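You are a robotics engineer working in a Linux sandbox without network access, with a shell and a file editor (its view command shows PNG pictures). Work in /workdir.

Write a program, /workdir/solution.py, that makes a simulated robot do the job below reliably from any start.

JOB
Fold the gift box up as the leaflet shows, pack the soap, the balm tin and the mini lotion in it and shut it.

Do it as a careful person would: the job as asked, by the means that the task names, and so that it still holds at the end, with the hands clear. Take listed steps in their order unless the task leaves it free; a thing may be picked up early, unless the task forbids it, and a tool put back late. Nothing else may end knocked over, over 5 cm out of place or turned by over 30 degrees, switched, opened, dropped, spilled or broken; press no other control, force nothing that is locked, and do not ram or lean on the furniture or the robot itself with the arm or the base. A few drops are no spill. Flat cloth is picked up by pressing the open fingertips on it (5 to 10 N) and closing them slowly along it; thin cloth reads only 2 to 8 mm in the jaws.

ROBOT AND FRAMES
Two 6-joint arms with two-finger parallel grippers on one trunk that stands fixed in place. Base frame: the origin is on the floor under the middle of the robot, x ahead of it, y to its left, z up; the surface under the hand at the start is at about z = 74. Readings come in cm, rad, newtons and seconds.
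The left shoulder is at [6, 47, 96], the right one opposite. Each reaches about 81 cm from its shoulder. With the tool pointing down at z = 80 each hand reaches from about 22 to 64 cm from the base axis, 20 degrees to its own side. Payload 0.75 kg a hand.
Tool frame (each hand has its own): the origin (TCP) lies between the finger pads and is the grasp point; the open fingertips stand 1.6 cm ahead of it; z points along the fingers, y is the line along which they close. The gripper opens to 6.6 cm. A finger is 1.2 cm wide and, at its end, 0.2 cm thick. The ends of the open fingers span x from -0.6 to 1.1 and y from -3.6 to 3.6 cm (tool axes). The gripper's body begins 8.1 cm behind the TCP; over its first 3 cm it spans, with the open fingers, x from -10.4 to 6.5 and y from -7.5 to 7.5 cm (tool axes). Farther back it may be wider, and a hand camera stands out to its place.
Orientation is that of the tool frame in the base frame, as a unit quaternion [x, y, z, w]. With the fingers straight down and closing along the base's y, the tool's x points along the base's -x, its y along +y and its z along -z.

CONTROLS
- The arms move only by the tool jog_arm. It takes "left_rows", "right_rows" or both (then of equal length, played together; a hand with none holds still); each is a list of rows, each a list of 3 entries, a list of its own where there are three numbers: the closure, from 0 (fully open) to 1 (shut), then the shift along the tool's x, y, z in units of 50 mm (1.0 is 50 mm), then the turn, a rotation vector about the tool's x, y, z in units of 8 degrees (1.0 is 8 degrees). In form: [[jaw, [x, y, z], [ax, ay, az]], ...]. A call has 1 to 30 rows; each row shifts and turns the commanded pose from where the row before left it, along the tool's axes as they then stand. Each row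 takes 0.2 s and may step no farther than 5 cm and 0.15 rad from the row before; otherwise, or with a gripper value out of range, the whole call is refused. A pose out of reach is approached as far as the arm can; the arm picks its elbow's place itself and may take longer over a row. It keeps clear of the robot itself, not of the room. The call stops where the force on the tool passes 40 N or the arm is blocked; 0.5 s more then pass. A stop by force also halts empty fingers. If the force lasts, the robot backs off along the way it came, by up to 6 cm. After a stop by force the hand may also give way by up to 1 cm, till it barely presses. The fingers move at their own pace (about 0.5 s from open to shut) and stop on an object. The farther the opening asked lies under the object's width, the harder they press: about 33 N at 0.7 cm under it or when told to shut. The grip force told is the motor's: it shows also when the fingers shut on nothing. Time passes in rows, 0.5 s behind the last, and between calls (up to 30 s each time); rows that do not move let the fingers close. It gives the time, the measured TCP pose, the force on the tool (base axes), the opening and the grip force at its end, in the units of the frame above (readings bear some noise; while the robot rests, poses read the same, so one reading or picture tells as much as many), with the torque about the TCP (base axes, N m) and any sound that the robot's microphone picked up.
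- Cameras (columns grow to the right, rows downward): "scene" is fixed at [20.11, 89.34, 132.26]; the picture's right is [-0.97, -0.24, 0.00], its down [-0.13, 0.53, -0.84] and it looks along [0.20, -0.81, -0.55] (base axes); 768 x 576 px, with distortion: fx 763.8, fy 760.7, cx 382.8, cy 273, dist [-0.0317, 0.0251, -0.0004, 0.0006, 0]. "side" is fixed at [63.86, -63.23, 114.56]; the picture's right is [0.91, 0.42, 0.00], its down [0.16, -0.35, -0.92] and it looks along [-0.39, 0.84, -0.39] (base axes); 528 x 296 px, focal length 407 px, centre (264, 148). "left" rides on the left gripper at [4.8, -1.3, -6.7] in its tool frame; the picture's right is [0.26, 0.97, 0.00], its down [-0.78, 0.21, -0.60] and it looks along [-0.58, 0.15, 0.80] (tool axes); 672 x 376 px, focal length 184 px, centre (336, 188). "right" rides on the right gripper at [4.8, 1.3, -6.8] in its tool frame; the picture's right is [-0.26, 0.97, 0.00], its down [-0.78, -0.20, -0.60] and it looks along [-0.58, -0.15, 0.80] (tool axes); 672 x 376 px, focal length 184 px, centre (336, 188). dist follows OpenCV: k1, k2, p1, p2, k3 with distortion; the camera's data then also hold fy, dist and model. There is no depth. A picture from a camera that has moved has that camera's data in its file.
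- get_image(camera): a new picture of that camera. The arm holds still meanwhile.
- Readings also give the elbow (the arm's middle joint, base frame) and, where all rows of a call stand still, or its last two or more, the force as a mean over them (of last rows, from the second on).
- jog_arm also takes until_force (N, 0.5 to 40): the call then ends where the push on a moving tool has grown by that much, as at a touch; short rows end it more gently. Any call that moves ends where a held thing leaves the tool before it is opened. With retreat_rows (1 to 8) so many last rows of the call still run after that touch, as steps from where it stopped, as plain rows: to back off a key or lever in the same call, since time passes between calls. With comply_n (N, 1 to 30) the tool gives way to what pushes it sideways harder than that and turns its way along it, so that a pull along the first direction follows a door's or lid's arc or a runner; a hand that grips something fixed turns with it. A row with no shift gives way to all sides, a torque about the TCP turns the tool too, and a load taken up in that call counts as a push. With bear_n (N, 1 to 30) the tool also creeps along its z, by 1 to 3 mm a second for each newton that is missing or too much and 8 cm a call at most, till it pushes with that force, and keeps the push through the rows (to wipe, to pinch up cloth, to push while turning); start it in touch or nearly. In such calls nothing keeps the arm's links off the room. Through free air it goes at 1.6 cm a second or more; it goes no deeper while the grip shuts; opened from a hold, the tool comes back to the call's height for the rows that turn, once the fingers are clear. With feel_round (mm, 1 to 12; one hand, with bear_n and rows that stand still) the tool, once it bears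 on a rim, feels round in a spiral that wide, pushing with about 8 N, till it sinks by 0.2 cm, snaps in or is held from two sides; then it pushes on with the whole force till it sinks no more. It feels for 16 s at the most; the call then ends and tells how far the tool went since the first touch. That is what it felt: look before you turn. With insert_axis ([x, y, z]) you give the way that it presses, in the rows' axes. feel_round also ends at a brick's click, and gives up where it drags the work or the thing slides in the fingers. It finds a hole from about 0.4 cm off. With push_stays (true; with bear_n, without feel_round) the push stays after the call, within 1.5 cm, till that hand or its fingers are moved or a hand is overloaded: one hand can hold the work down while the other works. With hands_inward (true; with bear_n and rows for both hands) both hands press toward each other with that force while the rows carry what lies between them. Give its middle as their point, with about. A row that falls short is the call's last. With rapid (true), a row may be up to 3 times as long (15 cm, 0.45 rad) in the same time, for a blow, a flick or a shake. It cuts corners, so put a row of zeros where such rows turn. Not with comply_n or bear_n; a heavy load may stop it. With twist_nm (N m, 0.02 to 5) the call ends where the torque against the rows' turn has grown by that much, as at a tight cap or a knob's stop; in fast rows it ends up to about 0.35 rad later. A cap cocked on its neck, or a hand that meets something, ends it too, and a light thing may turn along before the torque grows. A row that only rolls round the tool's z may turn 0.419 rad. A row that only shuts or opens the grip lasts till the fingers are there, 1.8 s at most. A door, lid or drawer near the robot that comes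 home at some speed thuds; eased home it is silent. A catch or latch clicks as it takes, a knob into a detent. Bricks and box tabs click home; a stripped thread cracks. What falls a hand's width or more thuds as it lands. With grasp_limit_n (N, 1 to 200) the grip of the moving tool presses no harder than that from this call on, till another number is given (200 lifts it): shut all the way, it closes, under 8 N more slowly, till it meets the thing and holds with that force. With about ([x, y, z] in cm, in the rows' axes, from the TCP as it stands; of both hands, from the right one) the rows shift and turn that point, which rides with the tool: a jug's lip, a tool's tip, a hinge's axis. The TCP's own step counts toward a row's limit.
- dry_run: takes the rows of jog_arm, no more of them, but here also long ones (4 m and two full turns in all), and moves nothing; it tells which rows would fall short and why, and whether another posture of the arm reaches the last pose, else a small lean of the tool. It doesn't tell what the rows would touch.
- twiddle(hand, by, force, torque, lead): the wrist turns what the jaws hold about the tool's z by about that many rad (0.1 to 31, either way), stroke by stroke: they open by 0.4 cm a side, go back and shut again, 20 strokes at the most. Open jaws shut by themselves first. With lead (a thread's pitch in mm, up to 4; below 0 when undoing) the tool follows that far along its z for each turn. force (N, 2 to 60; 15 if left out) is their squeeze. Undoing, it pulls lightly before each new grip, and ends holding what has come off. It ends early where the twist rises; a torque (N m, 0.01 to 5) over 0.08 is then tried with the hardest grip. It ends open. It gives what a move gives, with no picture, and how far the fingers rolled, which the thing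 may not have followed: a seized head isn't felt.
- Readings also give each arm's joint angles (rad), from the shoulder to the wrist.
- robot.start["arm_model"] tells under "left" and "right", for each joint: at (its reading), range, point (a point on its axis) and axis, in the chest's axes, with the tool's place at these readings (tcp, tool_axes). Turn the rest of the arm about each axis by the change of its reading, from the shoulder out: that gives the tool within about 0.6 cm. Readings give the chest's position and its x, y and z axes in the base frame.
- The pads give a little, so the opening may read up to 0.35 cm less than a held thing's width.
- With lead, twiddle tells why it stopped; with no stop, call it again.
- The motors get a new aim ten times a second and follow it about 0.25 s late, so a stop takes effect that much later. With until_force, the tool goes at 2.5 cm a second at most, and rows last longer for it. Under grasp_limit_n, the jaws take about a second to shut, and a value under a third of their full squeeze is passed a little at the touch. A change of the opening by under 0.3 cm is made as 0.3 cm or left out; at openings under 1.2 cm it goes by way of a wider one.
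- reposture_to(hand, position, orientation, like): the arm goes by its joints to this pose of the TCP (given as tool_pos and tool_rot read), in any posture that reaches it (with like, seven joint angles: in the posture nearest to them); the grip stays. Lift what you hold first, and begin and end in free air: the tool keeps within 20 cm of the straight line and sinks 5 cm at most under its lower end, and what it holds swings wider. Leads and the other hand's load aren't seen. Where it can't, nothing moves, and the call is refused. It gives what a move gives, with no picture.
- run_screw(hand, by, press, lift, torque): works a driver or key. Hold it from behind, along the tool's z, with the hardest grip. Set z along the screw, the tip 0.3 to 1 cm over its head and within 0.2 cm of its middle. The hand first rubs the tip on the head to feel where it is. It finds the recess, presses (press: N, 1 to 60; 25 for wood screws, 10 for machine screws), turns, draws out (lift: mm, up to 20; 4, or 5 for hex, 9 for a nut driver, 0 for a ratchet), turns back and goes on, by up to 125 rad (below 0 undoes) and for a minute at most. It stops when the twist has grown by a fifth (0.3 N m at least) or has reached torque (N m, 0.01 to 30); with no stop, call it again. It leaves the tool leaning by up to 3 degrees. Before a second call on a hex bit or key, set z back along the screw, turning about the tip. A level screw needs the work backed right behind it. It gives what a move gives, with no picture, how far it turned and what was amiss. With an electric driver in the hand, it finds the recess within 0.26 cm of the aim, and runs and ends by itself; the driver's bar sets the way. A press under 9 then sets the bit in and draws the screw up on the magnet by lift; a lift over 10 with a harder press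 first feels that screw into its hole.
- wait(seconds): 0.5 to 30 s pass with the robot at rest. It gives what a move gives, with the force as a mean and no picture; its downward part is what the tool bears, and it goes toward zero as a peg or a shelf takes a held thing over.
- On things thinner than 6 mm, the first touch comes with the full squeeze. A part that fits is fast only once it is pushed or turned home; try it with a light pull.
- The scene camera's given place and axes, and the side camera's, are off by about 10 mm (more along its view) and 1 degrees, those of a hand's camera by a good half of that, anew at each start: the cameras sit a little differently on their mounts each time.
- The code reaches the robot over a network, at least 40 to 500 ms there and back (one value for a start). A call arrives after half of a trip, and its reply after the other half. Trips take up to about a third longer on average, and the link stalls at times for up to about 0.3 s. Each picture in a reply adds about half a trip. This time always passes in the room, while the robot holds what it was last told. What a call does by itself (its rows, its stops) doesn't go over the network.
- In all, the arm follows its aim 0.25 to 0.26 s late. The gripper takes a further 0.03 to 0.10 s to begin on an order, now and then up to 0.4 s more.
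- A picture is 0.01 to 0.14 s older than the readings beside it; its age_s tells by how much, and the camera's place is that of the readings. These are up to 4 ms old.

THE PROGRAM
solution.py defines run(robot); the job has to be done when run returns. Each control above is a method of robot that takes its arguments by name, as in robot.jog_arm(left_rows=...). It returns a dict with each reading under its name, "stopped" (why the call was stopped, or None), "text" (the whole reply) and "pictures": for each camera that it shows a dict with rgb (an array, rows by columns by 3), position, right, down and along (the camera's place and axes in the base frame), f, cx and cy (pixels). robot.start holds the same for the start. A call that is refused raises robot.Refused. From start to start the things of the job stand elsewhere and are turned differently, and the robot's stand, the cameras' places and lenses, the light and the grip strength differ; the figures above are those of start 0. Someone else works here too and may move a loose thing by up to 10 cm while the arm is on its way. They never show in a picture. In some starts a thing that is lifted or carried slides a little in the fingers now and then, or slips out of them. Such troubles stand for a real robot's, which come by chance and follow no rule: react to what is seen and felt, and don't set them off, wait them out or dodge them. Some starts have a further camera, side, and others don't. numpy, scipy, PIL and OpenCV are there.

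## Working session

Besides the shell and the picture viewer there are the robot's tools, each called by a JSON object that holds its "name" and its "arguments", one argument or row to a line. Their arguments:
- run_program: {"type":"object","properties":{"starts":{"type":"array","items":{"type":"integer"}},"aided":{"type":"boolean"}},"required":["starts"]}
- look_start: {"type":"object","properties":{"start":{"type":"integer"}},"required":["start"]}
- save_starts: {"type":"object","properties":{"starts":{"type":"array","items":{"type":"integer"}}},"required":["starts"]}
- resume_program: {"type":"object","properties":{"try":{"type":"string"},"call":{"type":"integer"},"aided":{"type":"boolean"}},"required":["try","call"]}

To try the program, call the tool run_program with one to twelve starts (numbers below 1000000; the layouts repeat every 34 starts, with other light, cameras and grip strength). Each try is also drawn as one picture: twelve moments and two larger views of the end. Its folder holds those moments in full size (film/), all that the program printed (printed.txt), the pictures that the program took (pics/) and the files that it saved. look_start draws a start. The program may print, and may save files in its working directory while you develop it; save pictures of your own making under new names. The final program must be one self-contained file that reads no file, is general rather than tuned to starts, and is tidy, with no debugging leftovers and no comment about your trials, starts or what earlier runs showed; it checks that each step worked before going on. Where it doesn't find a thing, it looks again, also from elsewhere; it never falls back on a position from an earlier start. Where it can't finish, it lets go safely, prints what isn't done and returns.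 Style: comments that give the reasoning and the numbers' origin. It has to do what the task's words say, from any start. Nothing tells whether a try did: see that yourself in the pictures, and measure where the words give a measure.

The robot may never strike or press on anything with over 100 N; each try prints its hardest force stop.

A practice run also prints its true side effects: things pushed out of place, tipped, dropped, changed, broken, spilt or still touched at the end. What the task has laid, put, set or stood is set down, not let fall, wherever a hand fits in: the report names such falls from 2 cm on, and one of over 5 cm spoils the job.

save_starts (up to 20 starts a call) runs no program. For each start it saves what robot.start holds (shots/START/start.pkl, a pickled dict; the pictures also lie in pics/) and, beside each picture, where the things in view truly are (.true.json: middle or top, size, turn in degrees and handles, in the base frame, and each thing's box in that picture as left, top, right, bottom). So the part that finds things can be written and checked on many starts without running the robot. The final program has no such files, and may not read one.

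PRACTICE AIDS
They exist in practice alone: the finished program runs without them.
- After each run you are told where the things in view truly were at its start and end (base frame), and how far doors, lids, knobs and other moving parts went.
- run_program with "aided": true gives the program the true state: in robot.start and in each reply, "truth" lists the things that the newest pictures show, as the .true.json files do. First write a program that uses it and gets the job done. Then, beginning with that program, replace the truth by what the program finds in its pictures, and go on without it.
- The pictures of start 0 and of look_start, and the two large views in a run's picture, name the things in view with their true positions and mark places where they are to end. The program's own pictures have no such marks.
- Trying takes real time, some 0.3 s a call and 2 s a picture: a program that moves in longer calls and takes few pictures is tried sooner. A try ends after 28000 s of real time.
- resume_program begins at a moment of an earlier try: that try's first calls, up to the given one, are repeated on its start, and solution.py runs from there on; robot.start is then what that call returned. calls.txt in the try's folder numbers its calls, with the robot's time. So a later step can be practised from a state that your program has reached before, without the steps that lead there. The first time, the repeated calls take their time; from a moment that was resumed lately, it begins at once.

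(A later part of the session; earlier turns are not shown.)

```bash
cd /workdir; ls; wc -l src/*.py dev/*; cat src/1_base.py
```

```text
dev
pics
runs
shots
solution.py
src
start0
tests
   224 src/1_base.py
   352 src/2_vision.py
   289 src/3_moving.py
   440 src/4_folding.py
   238 src/5_job.py
     2 dev/L
    16 dev/a4.py
    21 dev/a5.py
    14 dev/a6.py
    19 dev/a7.py
    14 dev/a8.py
    15 dev/cal1.py
    22 dev/cal2.py
    34 dev/camfit.py
    93 dev/debug.py
    18 dev/e1.py
     9 dev/e10.py
     4 dev/e11.py
    17 dev/e12.py
     8 dev/e13.py
    12 dev/e14.py
     9 dev/e15.py
     8 dev/e16.py
    20 dev/e17.py
    10 dev/e18.py
     8 dev/e19.py
    18 dev/e2.py
     4 dev/e20.py
     4 dev/e21.py
    15 dev/e22.py
     7 dev/e23.py
     7 dev/e24.py
     5 dev/e25.py
     7 dev/e26.py
     4 dev/e27.py
     9 dev/e28.py
    15 dev/e3.py
    18 dev/e4.py
    28 dev/e5.py
    20 dev/e6.py
    19 dev/e7.py
    25 dev/e8.py
     8 dev/e9.py
    40 dev/geom.py
    31 dev/geom2.py
    29 dev/goods.py
    15 dev/grid.py
    27 dev/kin.py
    26 dev/leaf.py
     0 dev/leaflets.json
     3 dev/lg
    62 dev/lib0.py
    82 dev/lib1.py
   123 dev/lib2.py
   153 dev/lib3.py
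     2 dev/mall
    20 dev/maps.py
    53 dev/mini.py
    11 dev/mk
     9 dev/mk.sh
     3 dev/mk2.sh
    68 dev/mock.py
    99 dev/mock2.py
    13 dev/msum.py
    27 dev/opt.py
    87 dev/p2.py
    87 dev/p3.py
    54 dev/p4.py
    69 dev/p5.py
    97 dev/p6.py
   153 dev/p7.py
    60 dev/prim.py
   139 dev/sim.py
     2 dev/t
   167 dev/vis.py
  3940 total
"""Fold the gift box as its leaflet shows, pack the soap, the tin and the lotion, and shut the lid.

Units are cm, N and degrees; joint angles are in rad. Most moves are given in the box frame: origin on the table
under the middle of the box's floor, X along the front wall away from the robot, Y toward the lid, Z up.

Three facts shape the work:
- The hands are read some degrees off, so both arms are first calibrated against the blank's known outline.
- A crease gives elastically for about 12 degrees and then keeps only 0.55 to 0.6 of the angle it was held at,
  so whatever is to stand square is bent to about 145 degrees and held there for a while.
- The card is light and slides, so one hand holds it while the other folds.
"""
import itertools
import math

import cv2
import numpy as np
from scipy.spatial.transform import Rotation

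TABLE = 74.0            # height of the table, from the task
BOARD = TABLE + 0.8     # top of the board that the goods lie on
EX, EY, EZ = np.eye(3)


class Stuck(Exception):
    """A step can't be done."""


class Bumped(Exception):
    """A move was cut short: by force, by a slip, or at the end of an arm's reach."""


# ---------------------------------------------------------------------------------------------- geometry

def V(*numbers):
    return np.array(numbers, float)


def norm(v):
    return float(np.linalg.norm(v))


def unit(v):
    return np.asarray(v, float) / norm(v)


def cosd(angle):
    return math.cos(math.radians(angle))


def sind(angle):
    return math.sin(math.radians(angle))


def turn(rotvec):
    return cv2.Rodrigues(np.asarray(rotvec, float))[0]


def rot(axis, angle):
    return turn(unit(axis) * math.radians(angle))


def rz(angle):
    return rot(EZ, angle)


def frame(z, x):
    """The tool orientation whose fingers point along z and whose x lies nearest to the given one."""
    z = unit(z)
    x = unit(x - z * (x @ z))
    return np.column_stack([x, np.cross(z, x), z])


def lean(toward_x, toward_y, x=-EY):
    """Fingers down, the wrist leaning by these angles. By default the jaws close along X."""
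    return frame(-V(math.tan(math.radians(toward_x)), math.tan(math.radians(toward_y)), 1), x)


DOWN = frame(-EZ, -EX)      # fingers straight down, jaws along Y
TIP = V(0.25, 0, 1.6)       # middle of the fingertips' edge in the tool frame, from the task
OPEN = 6.6                  # the widest opening


def lowest_tip(R, side=None, opening=0.0):
    """The lower corner of a leaning fingertip, which is 1.2 wide: of the finger on the given side, if open."""
    y = 0 if side is None else np.sign(R[:, 1] @ side) * opening / 2
    return V(TIP[0] + 0.6 * np.clip(-5 * R[2, 0], -1, 1), y, TIP[2])


# -------------------------------------------------------------------------------------------- kinematics
# Lengths and axes are those of robot.start["arm_model"]; of the seven joints that are read, the third is fixed.

SHOULDER = {'left': V(6, 47, 96), 'right': V(6, -47, 96)}
JOINT_SIGNS = {'left': V(-1, 1, 1, -1, 1, -1), 'right': np.ones(6)}
UPPER_ARM, ELBOW_SKEW = math.hypot(30, 6), math.atan2(6, 30)
FOREARM, HAND = 30.0, 19.98
FLANGE = V([0, 0, 1], [0, 1, 0], [-1, 0, 0])


def joints(hand, reply):
    return V(*reply[hand + '_joint angles'])[[0, 1, 3, 4, 5, 6]] * JOINT_SIGNS[hand]


def forward(hand, q):
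    """The TCP's place and orientation, and its Jacobian (shift over turn)."""
    shoulder = turn(EZ * q[0])
    elbow = SHOULDER[hand] + shoulder @ V(math.sin(q[1] + ELBOW_SKEW), 0, math.cos(q[1] + ELBOW_SKEW)) * UPPER_ARM
    fore = shoulder @ turn(EY * (q[1] + q[2] - math.pi / 2))
    wrist = elbow + FOREARM * fore[:, 0]
    rolled = fore @ turn(EX * q[3])
    bent = rolled @ turn(EY * q[4])
    R = bent @ turn(EX * q[5]) @ FLANGE
    p = wrist + HAND * R[:, 2]
    axes = V(EZ, shoulder[:, 1], shoulder[:, 1], fore[:, 0], rolled[:, 1], bent[:, 0])
    points = V(SHOULDER[hand], SHOULDER[hand], elbow, wrist, wrist, wrist)
    return p, R, np.c_[np.cross(axes, p - points), axes].T


def inverse(hand, p, R):
    """The joints for a TCP pose, elbow up and wrist bent down; None if it is out of reach."""
    wrist = p - HAND * R[:, 2] - SHOULDER[hand]
    d = norm(wrist)
    if d > UPPER_ARM + FOREARM - 1e-3:
        return None
    q0 = math.atan2(wrist[1], wrist[0])
    q1 = math.acos(wrist[2] / d) - math.acos((UPPER_ARM**2 + d * d - FOREARM**2) / (2 * UPPER_ARM * d)) - ELBOW_SKEW
    q2 = math.pi - math.acos((UPPER_ARM**2 + FOREARM**2 - d * d) / (2 * UPPER_ARM * FOREARM)) + ELBOW_SKEW
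    M = (turn(EZ * q0) @ turn(EY * (q1 + q2 - math.pi / 2))).T @ R @ FLANGE.T
    return V(q0, q1, q2, math.atan2(M[1, 0], -M[2, 0]), math.acos(np.clip(M[0, 0], -1, 1)),
             math.atan2(M[0, 1], M[0, 2]))


# ---------------------------------------------------------------------------------------------- the card
# Measured on the flat blank, in the box frame. The ears hang on the side walls, the wings and the flap on the lid.

CARD = 0.27                         # thickness
HALF_X, HALF_Y = 8.65, 6.9          # the floor's creases
SIDE, EAR_Y = 4.76, 6.57            # height of a side wall; where its ears hinge
FRONT, TOP = 4.82, 0.68             # height of the front wall; width of its top
BACK, LID, WING_X = 4.81, 12.79, 8.17   # height of the back wall; depth and half width of the lid
SIDES = {'far': 1, 'near': -1}      # the sign of X


def cut_blank():
    """Per panel: its parent, a point of its crease, the axis that it folds up about, and its outline."""
    def both(points):
        return points + [(-x, y) for x, y in points[::-1]]

    panels = {
        'floor': (None, None, None, both([(HALF_X, -HALF_Y), (HALF_X, HALF_Y)])),
        'front_wall': ('floor', -EY * HALF_Y, -EX, both([(8.6, -6.9), (8.6, -11.72)])),
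        'wall_top': ('front_wall', -EY * 11.72, -EX, both([(8.4, -11.72), (8.4, -12.4)])),
        'inner_wall': ('wall_top', -EY * 12.4, -EX, both([(8.35, -12.4), (8.05, -16.9)])),
        'back_wall': ('floor', EY * HALF_Y, EX, both([(8.5, 6.9), (8.5, 11.71)])),
        'lid': ('back_wall', EY * 11.71, EX, both([(WING_X, 11.71), (WING_X, 24.5)])),
        'flap': ('lid', EY * 24.5, EX, both([(7.66, 24.5), (6.46, 28.34)]))}
    for end, s in SIDES.items():
        for name, parent, point, axis, outline in (
                ('side', 'floor', EX * s * HALF_X, -EY * s,
                 [(8.65, -6.57), (13.41, -6.57), (13.41, 6.57), (8.65, 6.57)]),
                ('front_ear', end + '_side', -EY * EAR_Y, -EX,
                 [(8.88, -6.57), (13.2, -6.57), (13.2, -10.7), (12.25, -12.45), (8.88, -12.45)]),
                ('back_ear', end + '_side', EY * EAR_Y, EX,
                 [(8.88, 6.57), (13.2, 6.57), (13.2, 10.2), (12.2, 12.05), (8.88, 12.05)]),
                ('wing', 'lid', EX * s * WING_X, -EY * s,
                 [(8.17, 12.36), (9.3, 12.7), (10.2, 13.55), (11.17, 14.88), (12.1, 16.7), (12.1, 22.27),
                  (8.17, 23.65)])):
            panels[f'{end}_{name}'] = (parent, point, axis, [(s * x, y) for x, y in outline])
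    return {name: (*hinge, np.c_[outline, np.zeros(len(outline))]) for name, (*hinge, outline) in panels.items()}


PANELS = cut_blank()
CREASES = list(PANELS)[1:]


def hangs_on(panel, crease):
    return panel is not None and (panel == crease or hangs_on(PANELS[panel][0], crease))


def edges_of(outline):
    """Start, end and outward normal of each edge of a convex outline."""
    for a, b in zip(outline, np.roll(outline, -1, 0)):
        out = np.cross(unit(b - a), EZ)
        yield a, b, out * np.sign(out @ (a - outline.mean(0)))


FENCES = [V(*[(*out, out @ a) for a, _, out in edges_of(outline)]) for *_, outline in PANELS.values()]


def within(k, points):
    """Which of these points of the flat blank lie on panel k."""
    return (points @ FENCES[k][:, :3].T < FENCES[k][:, 3]).all(1)


def sample_rims():
    """A point every 0.45 cm round each panel: its panel, its place, the edge's direction and outward normal."""
    rows = [(k, *(a + (b - a) * u), *unit(b - a), *out)
            for k, (*_, outline) in enumerate(PANELS.values()) for a, b, out in edges_of(outline)
            for n in [int(norm(b - a) / 0.45)] for u in (np.arange(n) + 0.5) / n]
    rows = V(*rows)
    return rows[:, 0].astype(int), rows[:, 1:4], rows[:, 4:7], rows[:, 7:]


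OWNER, RIM, ALONG, OUTWARD = sample_rims()
IS_CUT = ~np.any([within(k, RIM + 0.03 * OUTWARD) for k in range(len(PANELS))], 0)     # else it is a crease
MOVES_WITH = np.array([[hangs_on(panel, crease) for crease in CREASES] for panel in PANELS])[OWNER]


def fold_up(origin, B, angles):
    """Per panel the rotation and shift that take the flat blank's middle plane into the base frame."""
    poses = {'floor': (B, origin + B[:, 2] * CARD / 2)}
    for name, angle in zip(CREASES, angles):
        parent, point, axis, _ = PANELS[name]
        R, t = poses[parent]
        Q = rot(axis, angle)
        poses[name] = (R @ Q, t + R @ (point - Q @ point))
    return poses


def slabs(poses):
    """The corners of both faces of each panel."""
    return [np.r_[PANELS[name][3] - EZ * CARD / 2, PANELS[name][3] + EZ * CARD / 2] @ R.T + t
            for name, (R, t) in poses.items()]
```

```bash
cd /workdir; cat src/3_moving.py
```

```text
# ------------------------------------------------------------------------------------------------ moving

class Arm:
    """Turns true poses and wished-for forces into rows for jog_arm.

    The joints are springs with friction. Each is commanded beyond its goal: by its sag, by its friction in the
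    direction it last moved, by what it missed at its last rest in free air, and by the twist that makes the force.
    """
    FRICTION = V(0.0028, 0.013, 0.007, 0.0045, 0.003, 0.0055)       # rad, from the lag of the joint readings
    STIFFNESS = V(88, 250, 220, 50, 80, 15)                         # N m per rad, from their lag under load
    SHOULDER_END = 1.21                                             # rad, just short of the second joint's range

    def __init__(self, hand, reply, world):
        self.hand, self.world = hand, world
        self.tip, self.missed = TIP, np.zeros(6)
        self.read(reply)
        self.opening = min(self.width, OPEN)
        self.restart(self.q + self.sag(self.q))

    def read(self, reply):
        self.q, self.width = joints(self.hand, reply), reply[self.hand + '_gripper_width']

    def restart(self, command):
        """Drop what is queued and go on from where the arm is, with this as the robot's present command."""
        self.rows, self.play, self.force = [], np.zeros(6), np.zeros(3)
        self.meant, self.command, self.sent = self.q, command, command

    def sag(self, q):
        """Gravity's share of the lag; at the shoulder it grows as the upper arm leans out."""
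        return self.missed + V(0, -0.0062 - 0.028 * math.sin(q[1] + ELBOW_SKEW), -0.0065, 0, -0.003, 0)

    def errors(self):
        i = World.AT[self.hand]
        return self.world.x[i:i + 6], self.world.x[i + 6:i + 9]

    def pose(self, q):
        """The TCP's true place and orientation at these joint readings."""
        offsets, shift = self.errors()
        p, R, _ = forward(self.hand, q + offsets)
        return p + shift, R

    def solve(self, point, R, tip=TIP):
        offsets, shift = self.errors()
        q = inverse(self.hand, point - R @ tip - shift, R)
        if q is None:
            raise Bumped(f'the {self.hand} hand falls short')
        return q - offsets

    def reaches(self, point, R):
        """With room to spare: the elbow not straight, the wrist neither straight nor near its limits."""
        q = inverse(self.hand, point - R @ TIP, R)
        return q is not None and q[1] < 1.15 and q[2] < 2.85 and 0.3 < q[4] < 2.05 and abs(q[[3, 5]]).max() < 2.8

    def aim(self, q):
        """Queue the rows to the joints q, each with the command that it leaves."""
        self.play = np.clip(self.play + (q - self.meant) / 0.002, -1, 1)
        _, R, J = forward(self.hand, q)
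        free = q + self.sag(q) + self.FRICTION * self.play
        twist = J.T @ np.r_[self.force, np.cross(R @ self.tip, self.force)] / 100 / self.STIFFNESS
        if twist[1] > 0:        # far out, the arm presses only as hard as the shoulder's range allows
            twist *= np.clip((self.SHOULDER_END - free[1]) / twist[1], 0, 1)
        for n in itertools.count(1):
            commands = np.linspace(self.command, free + twist, n + 1)
            poses = [forward(self.hand, command) for command in commands]
            steps = V(*[((p1 - p0) @ R0, Rotation.from_matrix(R0.T @ R1).as_rotvec())
                        for (p0, R0, _), (p1, R1, _) in zip(poses, poses[1:])])
            if (np.linalg.norm(steps, axis=2) < (4.9, 0.148)).all():        # a row's limits are 5 cm and 0.15 rad
                break
        self.meant, self.command = q, commands[-1]
        self.rows += [([self.closure(), (shift / 5).tolist(), (np.degrees(w) / 8).tolist()], command)
                      for (shift, w), command in zip(steps, commands[1:])]

    def closure(self):
        return float(np.clip(1 - self.opening / OPEN, 0, 1))

    def take(self, n):
        """The next n rows off the queue, filled up with rows that stand still."""
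        rows = []
        for row, self.sent in self.rows[:n]:
            rows.append(row)
        del self.rows[:n]
        return rows + (n - len(rows)) * [[self.closure(), [0, 0, 0], [0, 0, 0]]]

    def line(self, point, R, tip, force, opening=None, n=None, step=2.5):
        """Straight to the point, with the orientation, the force and the opening blended along the way."""
        p, R0 = self.pose(self.meant)
        start, force0, opening0, self.tip = p + R0 @ tip, self.force, self.opening, tip
        w = Rotation.from_matrix(R0.T @ R).as_rotvec()
        n = n or max(1, math.ceil(max(norm(point - start) / step, norm(w) / 0.13, norm(force - force0) / 5)))
        for u in np.arange(1, n + 1) / n:
            self.force = force0 + (force - force0) * u
            self.opening = opening0 if opening is None else opening0 + (opening - opening0) * u
            self.aim(self.solve(start + (point - start) * u, R0 @ turn(w * u), tip))

    def travel(self, point, R, tip=TIP, opening=None):
        """By the joints, so that the wrist never winds up, but not sinking under the straight line."""
        q0, q1 = self.meant, self.solve(point, R, tip)
        p, R0 = self.pose(q0)
        start, self.tip, self.force = p + R0 @ tip, tip, np.zeros(3)
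        self.opening = self.opening if opening is None else opening
        n = int(max(norm(point - start) / 4, abs(q1 - q0).max() / 0.14)) + 1
        for u in np.arange(1, n + 1) / n:
            q = q0 + (q1 - q0) * u
            p, R = self.pose(q)
            sunk = (start + (point - start) * u - p - R @ tip)[2]
            q[1] -= max(sunk, 0) / norm((p - SHOULDER[self.hand])[:2])
            self.aim(q)

    def settle(self):
        """At rest in free air, what is left of the error is taken off all later commands."""
        if norm(self.pose(self.q)[0] - self.pose(self.meant)[0]) > 2.2:     # more than sag and friction explain
            raise Bumped(f'the {self.hand} hand is held up')
        self.missed += (self.meant - self.q) * np.where(abs(self.play) > 0.9, 1, 0.5)


class Hands:
    """Both arms and the cameras. Points, orientations and forces are in the box frame (origin, axes B)."""

    def __init__(self, robot):
        self.robot, self.world = robot, World(robot.start)
        self.left, self.right = self.arms = [Arm(hand, robot.start, self.world) for hand in SHOULDER]
        self.origin, self.B = self.world.box()
        self.pinching = None        # the arm that has the box by a wall
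        self.doubts = {}            # the creases being worked, each with the range that it may stand in

    def base(self, point):
        return self.origin + self.B @ point

    def at(self, arm, tip=None, measured=False):
        """Where a point of the tool is meant to be once the queued rows have run, or where it is now."""
        p, R = arm.pose(arm.q if measured else arm.meant)
        return (p + R @ (arm.tip if tip is None else tip) - self.origin) @ self.B

    def attitude(self, arm):
        return self.B.T @ arm.pose(arm.meant)[1]

    def to(self, arm, point=None, R=None, tip=None, force=(0, 0, 0), **how):
        """Queue a straight move; what is left out stays as it is, but for the force."""
        tip = arm.tip if tip is None else tip
        arm.line(self.base(self.at(arm, tip) if point is None else point),
                 self.B @ (self.attitude(arm) if R is None else R), tip, self.B @ force, **how)

    def go(self, settle=False, **options):
        """Play the queued rows of both arms together, and return the words of the replies."""
        moving, text = [arm for arm in self.arms if arm.rows], ''
        while any(arm.rows for arm in moving):
            n = min(30, max(len(arm.rows) for arm in moving))
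            reply = self.robot.jog_arm(**{arm.hand + '_rows': arm.take(n) for arm in moving}, **options)
            text += reply['text']
            for arm in self.arms:
                arm.read(reply)
                if reply['stopped']:        # the robot then takes the measured poses of both arms as its commands
                    arm.restart(arm.q)
            if reply['stopped'] or 'out of reach' in text:
                raise Bumped(reply['stopped'] or 'out of reach')
        for arm in moving * settle:
            arm.settle()
        return text

    def up(self, arm, z=9):
        """Queue a lift to the height z; a push is eased off first, else the finger would drag the card."""
        if arm.force.any():
            self.to(arm, tip=TIP)
            self.to(arm, self.at(arm) + EZ * 0.4, n=2)
        x, y, now = self.at(arm, TIP)
        self.to(arm, (x, y, max(z, now)), tip=TIP)

    def over(self, arm, point, R, tip=TIP, opening=None, z=9):
        """Go to a point from above, by way of the height z; the last 1.5 cm with the error just measured."""
        self.up(arm, z)
        x, y, _ = self.at(arm, TIP)
        if arm is self.left and x * point[0] < -9 and min(y, point[1]) < 4:
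            arm.travel(self.base((0, 6, z)), self.B @ R, tip, opening)      # round the right hand
        arm.travel(self.base((*point[:2], max(z, point[2] + 1.5))), self.B @ R, tip, opening)
        for above in (1.5, 0):
            self.to(arm, point + EZ * above)
            self.go(settle=True)

    def hold(self, arm, x, y, R, force):
        """Press the card on the table with the shut fingers, unless they do so already."""
        if not arm.force.any() or norm(self.at(arm)[:2] - (x, y)) > 1.5:
            self.over(arm, (x, y, 1.1), R, lowest_tip(R), 0)
            self.to(arm, (x, y, CARD), force=-EZ * force)
            self.go()

    def release(self, arm, opening=2.6, z=9, back=5):
        """Queue: open the fingers a little and draw them out along their own length."""
        self.to(arm, opening=max(opening, arm.opening), n=3)
        self.to(arm, self.at(arm) - back * self.attitude(arm)[:, 2])
        self.up(arm, z)
        if arm is self.pinching:
            self.pinching = None
            self.world.moved(1, 3)
            self.origin, self.B = self.world.box()

    def park(self, arm, z=12):
        """Up and aside, out of the other hand's way and the scene camera's view of the box."""
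        self.up(arm, z)
        arm.travel(V(32, 40 if arm is self.left else -22, 98), DOWN)
        self.go(settle=True)

    def let_go(self):
        """After a mishap: the hands open and leave, the left one, which works on top, first."""
        for arm in self.arms:
            arm.restart(arm.sent)
        for arm, z in zip(self.arms, (20, 12)):
            for _ in range(3):
                try:
                    self.to(arm, opening=min(arm.width + 1.5, OPEN), n=3)
                    self.go()
                    self.release(arm, z=z, back=5 * (self.at(arm)[2] < z))
                    self.go()
                    arm.missed = np.zeros(6)
                    arm.restart(arm.q + arm.sag(arm.q))     # in free air, the readings tell the command
                    break
                except Bumped:
                    arm.restart(arm.sent)

    # ---------------------------------------------------------------------------------------------- looking

    def picture(self, name):
        return self.world.view(name, self.robot.get_image(camera=name))

    def overlook(self, x=0):
        """The left hand high over the box, from where it sees all of it."""
        self.up(self.left, 22)
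        self.left.travel(self.origin + rz(self.world.yaw) @ V(x, 12, 25), rz(self.world.yaw) @ lean(0, 22), TIP, OPEN)
        self.go(settle=True)

    def look(self, cm=0.5, degrees=2):
        """Fit the model to new pictures, given how far the box may have moved.

        If nothing fits, the box may have been moved by someone: the hands clear the view and it is searched for.
        """
        world = self.world
        for aside in (None, 0, -8, 6):
            if aside is not None:
                self.let_go()
                self.park(self.right)
                self.overlook(aside)
            cams, fitted = [self.picture('scene'), self.picture('left')], False
            world.moved(cm, degrees, held=self.pinching is not None)
            wide = aside is not None and any(world.find_box(cam, 15, 45) for cam in cams) or cm > 1
            for cam in cams:
                for crease, (low, high) in self.doubts.items():
                    world.sweep(cams, crease, np.arange(low, high + 1, 6.0))
                fitted |= world.fit(cam, world.WIDE[1:] if wide and not fitted else world.NEAR)
            if fitted:
                self.origin, self.B = world.box()
                return
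        raise Stuck('the box is not to be seen')

    # Fingertip places, leans and headings that spread over the postures used later, clear of all that is on the table.
    SURVEY = {
        'left': [(40, 20, 90, 0, 0, 180), (44, 16, 82, 10, 25, 270), (32, 14, 84, -7, 36, 270),
                 (34, 20, 81, 0, 30, 180), (38, 30, 84, 0, 20, 90), (48, 18, 84, -15, -10, 20),
                 (42, 32, 82, 15, -10, 90), (48, 24, 82, -20, 0, 180)],
        'right': [(36, 0, 90, 0, -15, 180), (40, 8, 82, -25, -30, 200), (38, 10, 82, -15, -42, 270),
                  (42, 6, 86, -5, -40, 270), (30, 4, 81, 12, -25, 270), (36, 6, 84, -15, -25, 100),
                  (40, 4, 84, -30, -10, 180), (32, 8, 82, 0, -35, 180)]}

    def calibrate(self, arm):
        """Look at the flat blank from each survey pose, and tell whether most of the pictures fitted."""
        good = 0
        for x, y, z, lean_x, lean_y, heading in self.SURVEY[arm.hand]:
            arm.travel(V(x, y, z), lean(lean_x, lean_y, rz(heading) @ EX), TIP, OPEN)
            self.go(settle=True)
            good += self.world.fit(self.picture(arm.hand), World.WIDE[0 if good < 3 else 3:])
        self.park(arm)
        return good >= 6

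    def survey(self):
        """Find the blank and learn the errors of arms and cameras; anew if it hasn't lain still meanwhile."""
        world = self.world
        self.park(self.right)
        self.park(self.left)
        for first in ('scene', 'scene', 'left', 'scene'):
            world.forget()
            cam = self.picture(first)
            if not (world.find_box(cam, 35, 180) and world.fit(cam, World.WIDE[1:])):
                continue
            self.origin, self.B = world.box()
            if all(self.calibrate(arm) for arm in self.arms) and world.fit(self.picture('scene')):
                world.calibrating = False
                self.origin, self.B = world.box()
                return
        raise Stuck('the blank is not to be seen')
```

```bash
cd /workdir; cat src/4_folding.py
```

```text
# ------------------------------------------------------------------------------------------------ folding

class Folder(Hands):
    """The leaflet's steps. Places on the table are (x, y, heading) at which both arms reach the step's work."""

    def repeat(self, what, tries, done, act):
        """Act, which ends with a look, until done() holds. After a mishap the hands let go and look anew."""
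        for _ in range(tries):
            if done():
                return
            try:
                act()
            except Bumped:
                self.let_go()
                self.overlook()
                self.look(2, 8)
        if not done():
            raise Stuck(what)

    def fold(self, crease, enough, span, tries, act):
        """Work a crease till it rests at enough degrees; meanwhile it is looked for all over its span."""
        self.doubts = {crease: span}
        self.repeat(f'the {crease.replace("_", " ")} does not stay folded', tries,
                    lambda: self.world.angle(crease) >= enough, act)
        self.doubts = {}

    def pinch(self, arm, point, R):
        """Take the box by one of its walls."""
        self.over(arm, point, R, TIP, 3.6)
        self.to(arm, opening=0, n=4)
        self.pinching = arm
        self.go()

    def slide(self, x, y, yaw, tilt=0):
        """Move the pinched box, its back raised by tilt about the front wall's foot."""
        arm, foot = self.pinching, V(0, -HALF_Y - CARD / 2, 0)
        point, R = self.at(arm), self.attitude(arm)
        self.world.put(V(x, y, TABLE) + rz(yaw) @ (foot - rot(EX, tilt) @ foot), yaw, tilt)
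        self.origin, self.B = self.world.box()
        self.to(arm, point, R, step=1.5)
        self.go()

    def bend(self, pose, start, top, rest, seconds, opening, z):
        """Pinch a small panel with the left hand, turn it about its crease, hold it there and ease it back.

        pose gives the fingertips' place and orientation for an angle of the crease.
        """
        arm = self.left
        point, R = pose(start)
        self.over(arm, point - 4 * R[:, 2], R, TIP, opening, z)
        self.to(arm, point)
        self.go(settle=True)
        self.to(arm, opening=0, n=4)
        self.go()
        for angle in np.linspace(start, top, 24):
            self.to(arm, *pose(angle), n=1)
        self.go()
        self.robot.wait(seconds=seconds)
        for angle in np.linspace(top, rest, 10)[1:]:
            self.to(arm, *pose(angle), n=1)
        self.release(arm, 2.3, z)
        self.go()

    # ---- the blank goes to where both hands reach it

    def reaching(self, arm, point):
        """Fingers down, leaning toward the shoulder as far as the distance asks for."""
        way = (SHOULDER[arm.hand] - self.base(point)) * (1, 1, 0)
        angle, way = np.interp(norm(way), (50, 58, 65, 70, 75), (0, 15, 28, 40, 50)), unit(way) @ self.B
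        return frame(-EZ * cosd(angle) - way * sind(angle), way)

    def drag(self, x, y, yaw):
        """Two fingers press on the flat card, far apart, and take it along against the table's friction of 0.3."""
        # On the front strip, as near to the right shoulder as keeps the hand off the robot's own platform.
        along = next((X for X in (-6, -3, 0, 3) if self.base((X, -14.5, 0))[0] > 30), 6)
        spots = {self.left: (V(0, 12, CARD), 13), self.right: (V(along, -14.5, CARD), 9)}
        for arm, (spot, _) in spots.items():
            R = self.reaching(arm, spot)
            self.over(arm, spot + 0.8 * EZ, R, lowest_tip(R), 0)
        for arm, (spot, force) in spots.items():
            self.to(arm, spot, force=-force * EZ)
        self.go()
        start, goal = V(*self.origin[:2], self.world.yaw), V(x, y, yaw)
        for x, y, yaw in np.linspace(start, goal, int(norm((goal - start) * (1, 1, 0.2))) + 3)[1:]:
            self.world.put((x, y, TABLE), yaw)
            self.origin, self.B = self.world.box()
            for arm, (spot, force) in spots.items():
                way = spot - self.at(arm)
                pull = 0.2 * way / max(norm(way), 0.3)
                self.to(arm, spot, self.reaching(arm, spot), force=force * (pull - EZ), n=1)
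        self.go()
        for arm in self.arms:
            self.up(arm, 10)
        self.go()
        self.look(2, 8)

    def place(self, goal, cm, degrees):
        self.repeat('the blank does not slide into reach', 6,
                    lambda: norm(self.origin[:2] - goal[:2]) < cm and abs(self.world.yaw - goal[2]) < degrees,
                    lambda: self.drag(*goal))

    def place_blank(self):
        # Not farther to the right than need be, where the board is.
        self.home = V(41.3, np.clip(self.origin[1] + 0.5, 19.5, 21.5), 2)
        self.place(self.home, 1, 3)

    # ---- the side walls

    # The left hand's lean, and where along the crease it lifts and pushes. The outer finger is the lower one.
    SIDE_WORK = {'far': (lean(12, 25), -2, 1), 'near': (lean(-9, 36), -3, 2)}

    def arc(self, hinge, out, angle, radius, inward=0, onward=0, **how):
        """The left fingertip to a point round a side wall's crease, pushing toward the crease and round it."""
        along, normal = out * cosd(angle) + EZ * sind(angle), EZ * cosd(angle) - out * sind(angle)
        self.to(self.left, hinge + along * radius + EZ * (1 - cosd(angle)) * CARD / 2,
                force=onward * normal - inward * along, **how)

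    def butt(self, R, hinge, out):
        """Set the outer finger on the table beside the wall's edge, then close the jaws till it presses on the edge.

        The jaws move it more finely than the arm could, which sticks on the table.
        """
        arm, point = self.left, hinge + out * (SIDE + 0.45)
        self.over(arm, point + 0.7 * EZ, R, lowest_tip(R, out, OPEN), OPEN, 2.5 if norm(self.at(arm) - point) < 8 else 9)
        self.to(arm, point - 0.15 * EZ, force=-2 * EZ)
        self.go()
        for squeeze in (1.2, 0.8, 0.8):
            now, point = self.at(arm, measured=True), self.at(arm)
            gap = (now - hinge) @ out - SIDE
            if gap < -0.03 and squeeze < 1:
                break
            self.to(arm, (*point[:2], max(point[2], now[2] - 0.05)), force=-5 * out - 3 * EZ,
                    opening=max(1.5, arm.width - 2 * max(gap, 0) - squeeze), n=4)
            self.go()
            arm.tip = lowest_tip(R, out, arm.width)
        arm.meant = arm.q

    def pry(self, end, height):
        """No fingertip gets under flat card, so lift the wall's edge by friction till the crease keeps a gap.

        The pad's friction on card is about 0.35, so the 11 N on the edge carry the 3 N that the crease resists
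        with; the holding hand pushes back with half of it. Tells whether the edge stayed on the finger.
        """
        (R, y, _), out, holder = self.SIDE_WORK[end], EX * SIDES[end], self.right
        self.butt(R, out * HALF_X + EY * y, out)
        hinge, weight = self.at(self.left) - out * SIDE, holder.force[2] * EZ
        self.to(holder, force=weight + 5.5 * out, n=3)
        self.arc(hinge, out, 0, SIDE, 7.7, -3, n=1)
        rise, missing, held = 0, height, True
        for _ in range(3):
            if held and missing > 0.15:
                full = rise + missing
                while rise < full:      # slowly at first, while the joints' friction turns round
                    rise = min(rise + 0.1 + 0.4 * min(rise, 0.8), full)
                    self.arc(hinge, out, math.degrees(rise / SIDE), SIDE, min(11, 7.7 + 3.3 * rise),
                             min(1.2 + 0.4 * rise, 10 * rise - 2), n=1)
                self.go()
                now = self.at(self.left, measured=True)
                held, missing = norm(now - hinge) > SIDE - 0.8, height - now[2]
        rest = max(3, 0.55 * math.degrees(rise / SIDE) - 4)
        self.to(holder, force=weight, n=3)
        self.arc(hinge, out, rest, SIDE, 4.4, n=4)
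        self.arc(hinge, out, rest, SIDE + 0.9, tip=lowest_tip(R, out, OPEN), opening=OPEN, n=3)
        self.go()
        return held

    def swing(self, end, *stages):
        """Swing a side wall up on the finger through these (angle, radius), with the force that its crease asks.

        From the arm's lag, the crease resists with 5 N cm, and 0.16 more for each degree.
        """
        out = EX * SIDES[end]
        for angle, radius in stages:
            self.arc(out * HALF_X + EY * self.SIDE_WORK[end][2], out, angle, radius,
                     3 * (angle < 35), (5 + 0.16 * angle) / np.interp(angle, (68, 92), (4.5, 3.8)))

    def scoop(self, end):
        """Slide the fingertip into the gap and lift the wall."""
        (R, _, y), out = self.SIDE_WORK[end], EX * SIDES[end]
        self.butt(R, out * HALF_X + EY * y, out)
        self.swing(end, (3, 4.1), (10, 4.1), (20, 4), (30, 3.9), (40, 3.7), (55, 3.6), (68, 3.6))
        self.go()

    def overbend(self, end):
        """Press the wall over as far as its ears allow, 142 degrees, and let it come back slowly."""
        out = EX * SIDES[end]
        hinge = out * HALF_X + EY * self.SIDE_WORK[end][2]
        self.swing(end, *((angle, 3.9) for angle in range(80, 141, 12)))
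        self.arc(hinge, out, 142, 3.9, 0, 10.5)     # 12 N would bend the ears backward
        self.go()
        self.robot.wait(seconds=25)
        for angle in (135, 122, 110, *range(103, 65, -6)):
            self.arc(hinge, out, angle, 4, 0, max(0, angle - 85) / 10, n=1)
        self.arc(hinge, out, 62, 6.4)
        self.up(self.left)
        self.go()
        for ear in ('_front_ear', '_back_ear'):
            self.world.folded(end + ear, -4, 5)

    def raise_side(self, end):
        crease, out, (R, _, y) = end + '_side', EX * SIDES[end], self.SIDE_WORK[end]
        height = 1.7        # cm at the edge, or 22 degrees, of which 6 stay

        def act():
            nonlocal height
            self.place(self.home + (-0.3, 0, 2), 1.5, 6)
            self.hold(self.right, -1, -6, lean(-20, -42), 22)
            angle = min(self.world.angle(crease), 80) - 12
            if angle > 3:
                self.over(self.left, out * (HALF_X + 6.4 * cosd(angle)) + EY * y + EZ * 6.4 * sind(angle),
                          R, lowest_tip(R, out, OPEN), OPEN)
                self.arc(out * HALF_X + EY * y, out, angle, 3.9)
                self.swing(end, *((a, 3.8) for a in np.arange(angle + 12, 75, 12)))
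            else:
                held = self.pry(end, height)
                self.look()
                if not held or height < 1.3:        # a slip undoes the set: go up in smaller stages
                    height = height + 0.8 if held else max(1.1, height - 0.35)
                    return
                self.scoop(end)
                self.look()
                if self.world.angle(crease) < 45:
                    return
            self.overbend(end)
            self.look()

        self.fold(crease, 76, (0, 100), 12, act)

    def raise_sides(self):
        self.raise_side('far')
        self.up(self.left)
        self.left.travel(self.base((-11.5, 9, 9)), self.B @ self.SIDE_WORK['near'][0], TIP, OPEN)
        self.raise_side('near')

    # ---- the ears

    def fold_ear(self, end, which):
        s, e, crease = SIDES[end], 1 if which == 'back' else -1, f'{end}_{which}_ear'
        up, inward = V(s * cosd(82), 0, sind(82)), V(-s * sind(82), 0, cosd(82))    # the side walls rest at about 82

        def pose(angle):
            along = e * EY * cosd(angle) + inward * sind(angle)
            return (V(s * HALF_X, e * EAR_Y, CARD / 2) + 2.7 * up + 4.5 * along,
                    frame(along * sind(11) - up * cosd(11), s * along))

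        def act():
            self.place(self.home + (-0.8, 0, 3), 2, 7)
            self.hold(self.right, 0, -15.4, lean(0, -34, EY), 18)
            self.bend(pose, self.world.angle(crease), 150, 88, 4, 4, 9)
            self.world.folded(end + '_side', self.world.angle(end + '_side'), 4)
            self.look()

        self.fold(crease, 75, (-6, 102), 4, act)

    def fold_ears(self):
        for end, which in (('far', 'back'), ('near', 'back'), ('near', 'front'), ('far', 'front')):
            self.fold_ear(end, which)

    # ---- the front wall

    def crease_front(self):
        """The right hand holds the front strip flat while the left tips the box over it by the near wall."""
        hinge, point, R = V(0, -HALF_Y, CARD / 2), V(-8.9, 0, 1.9), rot(EY, -4) @ lean(0, 36)

        def swing(start, end, n):
            for angle in np.linspace(start, end, n + 1)[1:]:
                self.to(self.left, hinge + rot(EX, angle) @ (point - hinge), rot(EX, angle) @ R, n=1)
            self.go()

        def act():
            self.over(self.left, point + 7 * EZ, R)
            self.hold(self.right, 5.5, -15.3, lean(-16, -31, EY), 15)
            self.pinch(self.left, point, R)
            swing(0, 74, 11)
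            self.robot.wait(seconds=6)
            swing(74, 36, 6)        # where the crease carries nothing, so that the holder can leave
            self.up(self.right, 3)
            self.to(self.right, (5.5, -18, 11))
            self.go()
            swing(36, 0, 6)
            self.world.folded('front_wall', 30, 5)
            self.right.travel(V(36, -8, 88), self.B @ self.attitude(self.right))
            self.go()
            self.slide(38.5, 12.5, 13)
            self.release(self.left, 3.3, back=0)
            self.go()
            self.look(1, 3)

        self.fold('front_wall', 22, (0, 60), 3, act)

    @staticmethod
    def rolling(angle):
        """The right hand's orientation in the roll; the lean along the wall keeps its body off the left hand."""
        return rot(EX, angle) @ rot(EY, -np.interp(angle, (10, 45), (27, 10))) @ DOWN

    def roll(self, wall, strip):
        """The right hand's inner finger on the inner wall: the front wall raised, and the strip turned in, so far.

        The finger stays 3.3 cm out on the inner wall; a shorter lever jams on the ears. Meanwhile the jaws open,
        so that the outer finger comes down outside the front wall.
        """
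        def along(angle):
            return rot(EX, -angle) @ -EY

        inward = along(wall + strip + 90)
        point = (V(-1.5, -HALF_Y, CARD / 2) + FRONT * along(wall) + TOP * along(wall + np.clip(strip - 10, 0, 90))
                 + 3.3 * along(wall + strip) - inward * CARD / 2)
        R = self.rolling(np.interp(strip, (0, 40, 100, 160), (45, 28, 10, -3)))
        opening = np.interp(strip, (0, 60, 100, 160), (0, point[1] + 8.7, point[1] + 7.9, point[1] + 7.7))
        force = 22 / (3.3 + TOP * (strip < 100) + FRONT * (strip == 0))     # these creases resist with 22 N cm
        self.to(self.right, point, R, TIP + EY * np.sign(R[1, 1]) * opening / 2, force * inward, opening=opening, n=3)

    def roll_front(self):
        left, right = self.arms

        def act():
            self.hold(left, 0, 4.3, lean(3, 38), 20)
            self.over(right, (-1.5, -18, 3.4), self.rolling(45), TIP, 0)
            for wall in (22, 38, 55, 72, 90):
                self.roll(wall, 0)
            for strip in range(20, 161, 20):
                self.roll(91, strip)
                self.go()
            # The tabs drag on the floor, so the finger rises as the jaws shut: its friction lifts them.
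            self.to(right, (-1.5, -6.56, 2.6), tip=TIP, force=2 * EZ, opening=0, n=5)
            heard = self.go()
            self.to(right, (-1.5, -6.56, 2.3), self.rolling(0), n=4)
            heard += self.go(grasp_limit_n=9)
            R = lean(14, 33)
            self.over(left, (6.3, -6.3, 6), R, lowest_tip(R), 0)
            for force in (12, 20, 28):
                if 'click' not in heard:
                    self.to(left, (6.3, -6.3, 5.05), force=-force * EZ)
                    heard += self.go()
            self.up(left, 12)
            self.go()
            self.release(right)
            self.go(grasp_limit_n=200)
            for crease, angle in (('front_wall', 90), ('wall_top', 80), ('inner_wall', 100)):
                self.world.folded(crease, angle, 3)
            for end in SIDES:
                self.world.folded(end + '_side', 89, 2)
                self.world.folded(end + '_front_ear', 90, 1)
            self.overlook()
            self.look(1, 3)

        self.fold('front_wall', 85, (30, 96), 1, act)

    # ---- the back wall, the wings and the flap

    def present(self, x, y, yaw, tilt=0):
        """The right hand takes the front wall, leaning away from the lid's work, and sets the box ready."""
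        if self.pinching is not self.right:
            self.pinch(self.right, V(-4, -6.56, 2.7), rot(EY, -36) @ DOWN)
        elif norm(self.origin[:2] - (x, y)) < 1 and abs(self.B[2, 1] - sind(tilt)) < 0.06:
            return
        self.slide(x, y, yaw, tilt)
        self.look_at_lid()

    def look_at_lid(self):
        self.overlook()
        for crease, spread in (('back_wall', 6), ('lid', 4), ('flap', 8)):
            self.world.folded(crease, self.world.angle(crease), spread)
        self.look(1, 3)

    def raise_back(self):
        """The box is tipped so that the left finger gets under the flap, and that pushes lid and back wall up."""
        left, right = self.arms
        foot, hinge = V(0, -HALF_Y - CARD / 2, 0), V(0, HALF_Y, CARD / 2)

        def act():
            self.present(42, 13, 5)
            point, R = self.at(right), self.attitude(right)

            def move(tilt, angle, n, push=0):
                Q = rot(EX, tilt)
                self.to(right, foot + Q @ (point - foot), Q @ R, n=n)
                self.to(left, foot + Q @ (hinge + rot(EX, angle) @ V(0, 19, -CARD / 2) - foot),
                        force=rot(EX, tilt + angle) @ EZ * push, n=n)

            left.travel(self.base((0, 31, 22)), self.B @ lean(0, 45, EY), TIP, 0)
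            self.to(left, (0, 31, 14))
            self.go(settle=True)
            self.to(left, (0, 32, 8))
            self.to(right, foot + rot(EX, 20) @ (point - foot), rot(EX, 20) @ R)
            self.go()
            self.to(left, (0, 25, 8))
            self.go()
            for tilt, angle in ((20, 5), (20, 15), (20, 25), (15, 40), (8, 57), (0, 75), (0, 87), (0, 99)):
                move(tilt, angle, 3, 1)
            self.go()
            self.robot.wait(seconds=8)
            for angle in range(90, 39, -10):
                move(0, angle, 2)
            self.to(left, (0, 26, 16))
            self.look_at_lid()

        self.fold('back_wall', 28, (0, 72), 3, act)

    def lid(self, more=0):
        """The middle of the lid's crease, the way to its free edge, and its normal, if the back wall gives by more."""
        back = self.world.angle('back_wall') + more
        Q = rot(EX, back + self.world.angle('lid'))
        return V(0, HALF_Y, CARD / 2) + rot(EX, back) @ EY * BACK, Q @ EY, Q @ EZ

    def fold_wing(self, end):
        s, crease = SIDES[end], end + '_wing'

        def pose(angle):
            hinge, along, normal = self.lid()
            out = s * EX * cosd(angle) + normal * sind(angle)
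            return hinge + 9.2 * along + s * EX * WING_X + 2.6 * out, frame(-along * cosd(33) - out * sind(33), -out)

        def act():
            self.present(43, 13, 14, 16)    # tipped, since the hand has to come along the lid from above
            self.bend(pose, self.world.angle(crease), 150, 88, 20, 5.3, 21)
            self.look_at_lid()

        self.fold(crease, 82, (-6, 102), 3, act)

    def fold_flap(self):
        def pose(angle):        # near the end the lid is pulled back, so that the hand doesn't come out level
            back = min(0, 38 - self.world.angle('back_wall'))
            hinge, along, normal = self.lid(np.interp(angle, (60, 110), (0, back)))
            out = along * cosd(angle) + normal * sind(angle)
            return hinge + LID * along + 2 * EX + 1.6 * out, frame(EX * sind(5) - out * cosd(5), -EX)

        def act():
            self.present(41, 14, 5)
            self.bend(pose, self.world.angle('flap'), 110, 66, 2, 5.3, 21)
            self.look_at_lid()

        self.fold('flap', 45, (-18, 90), 3, act)

    def fold_lid_tabs(self):
        self.fold_wing('far')
        self.fold_wing('near')
        self.fold_flap()
```

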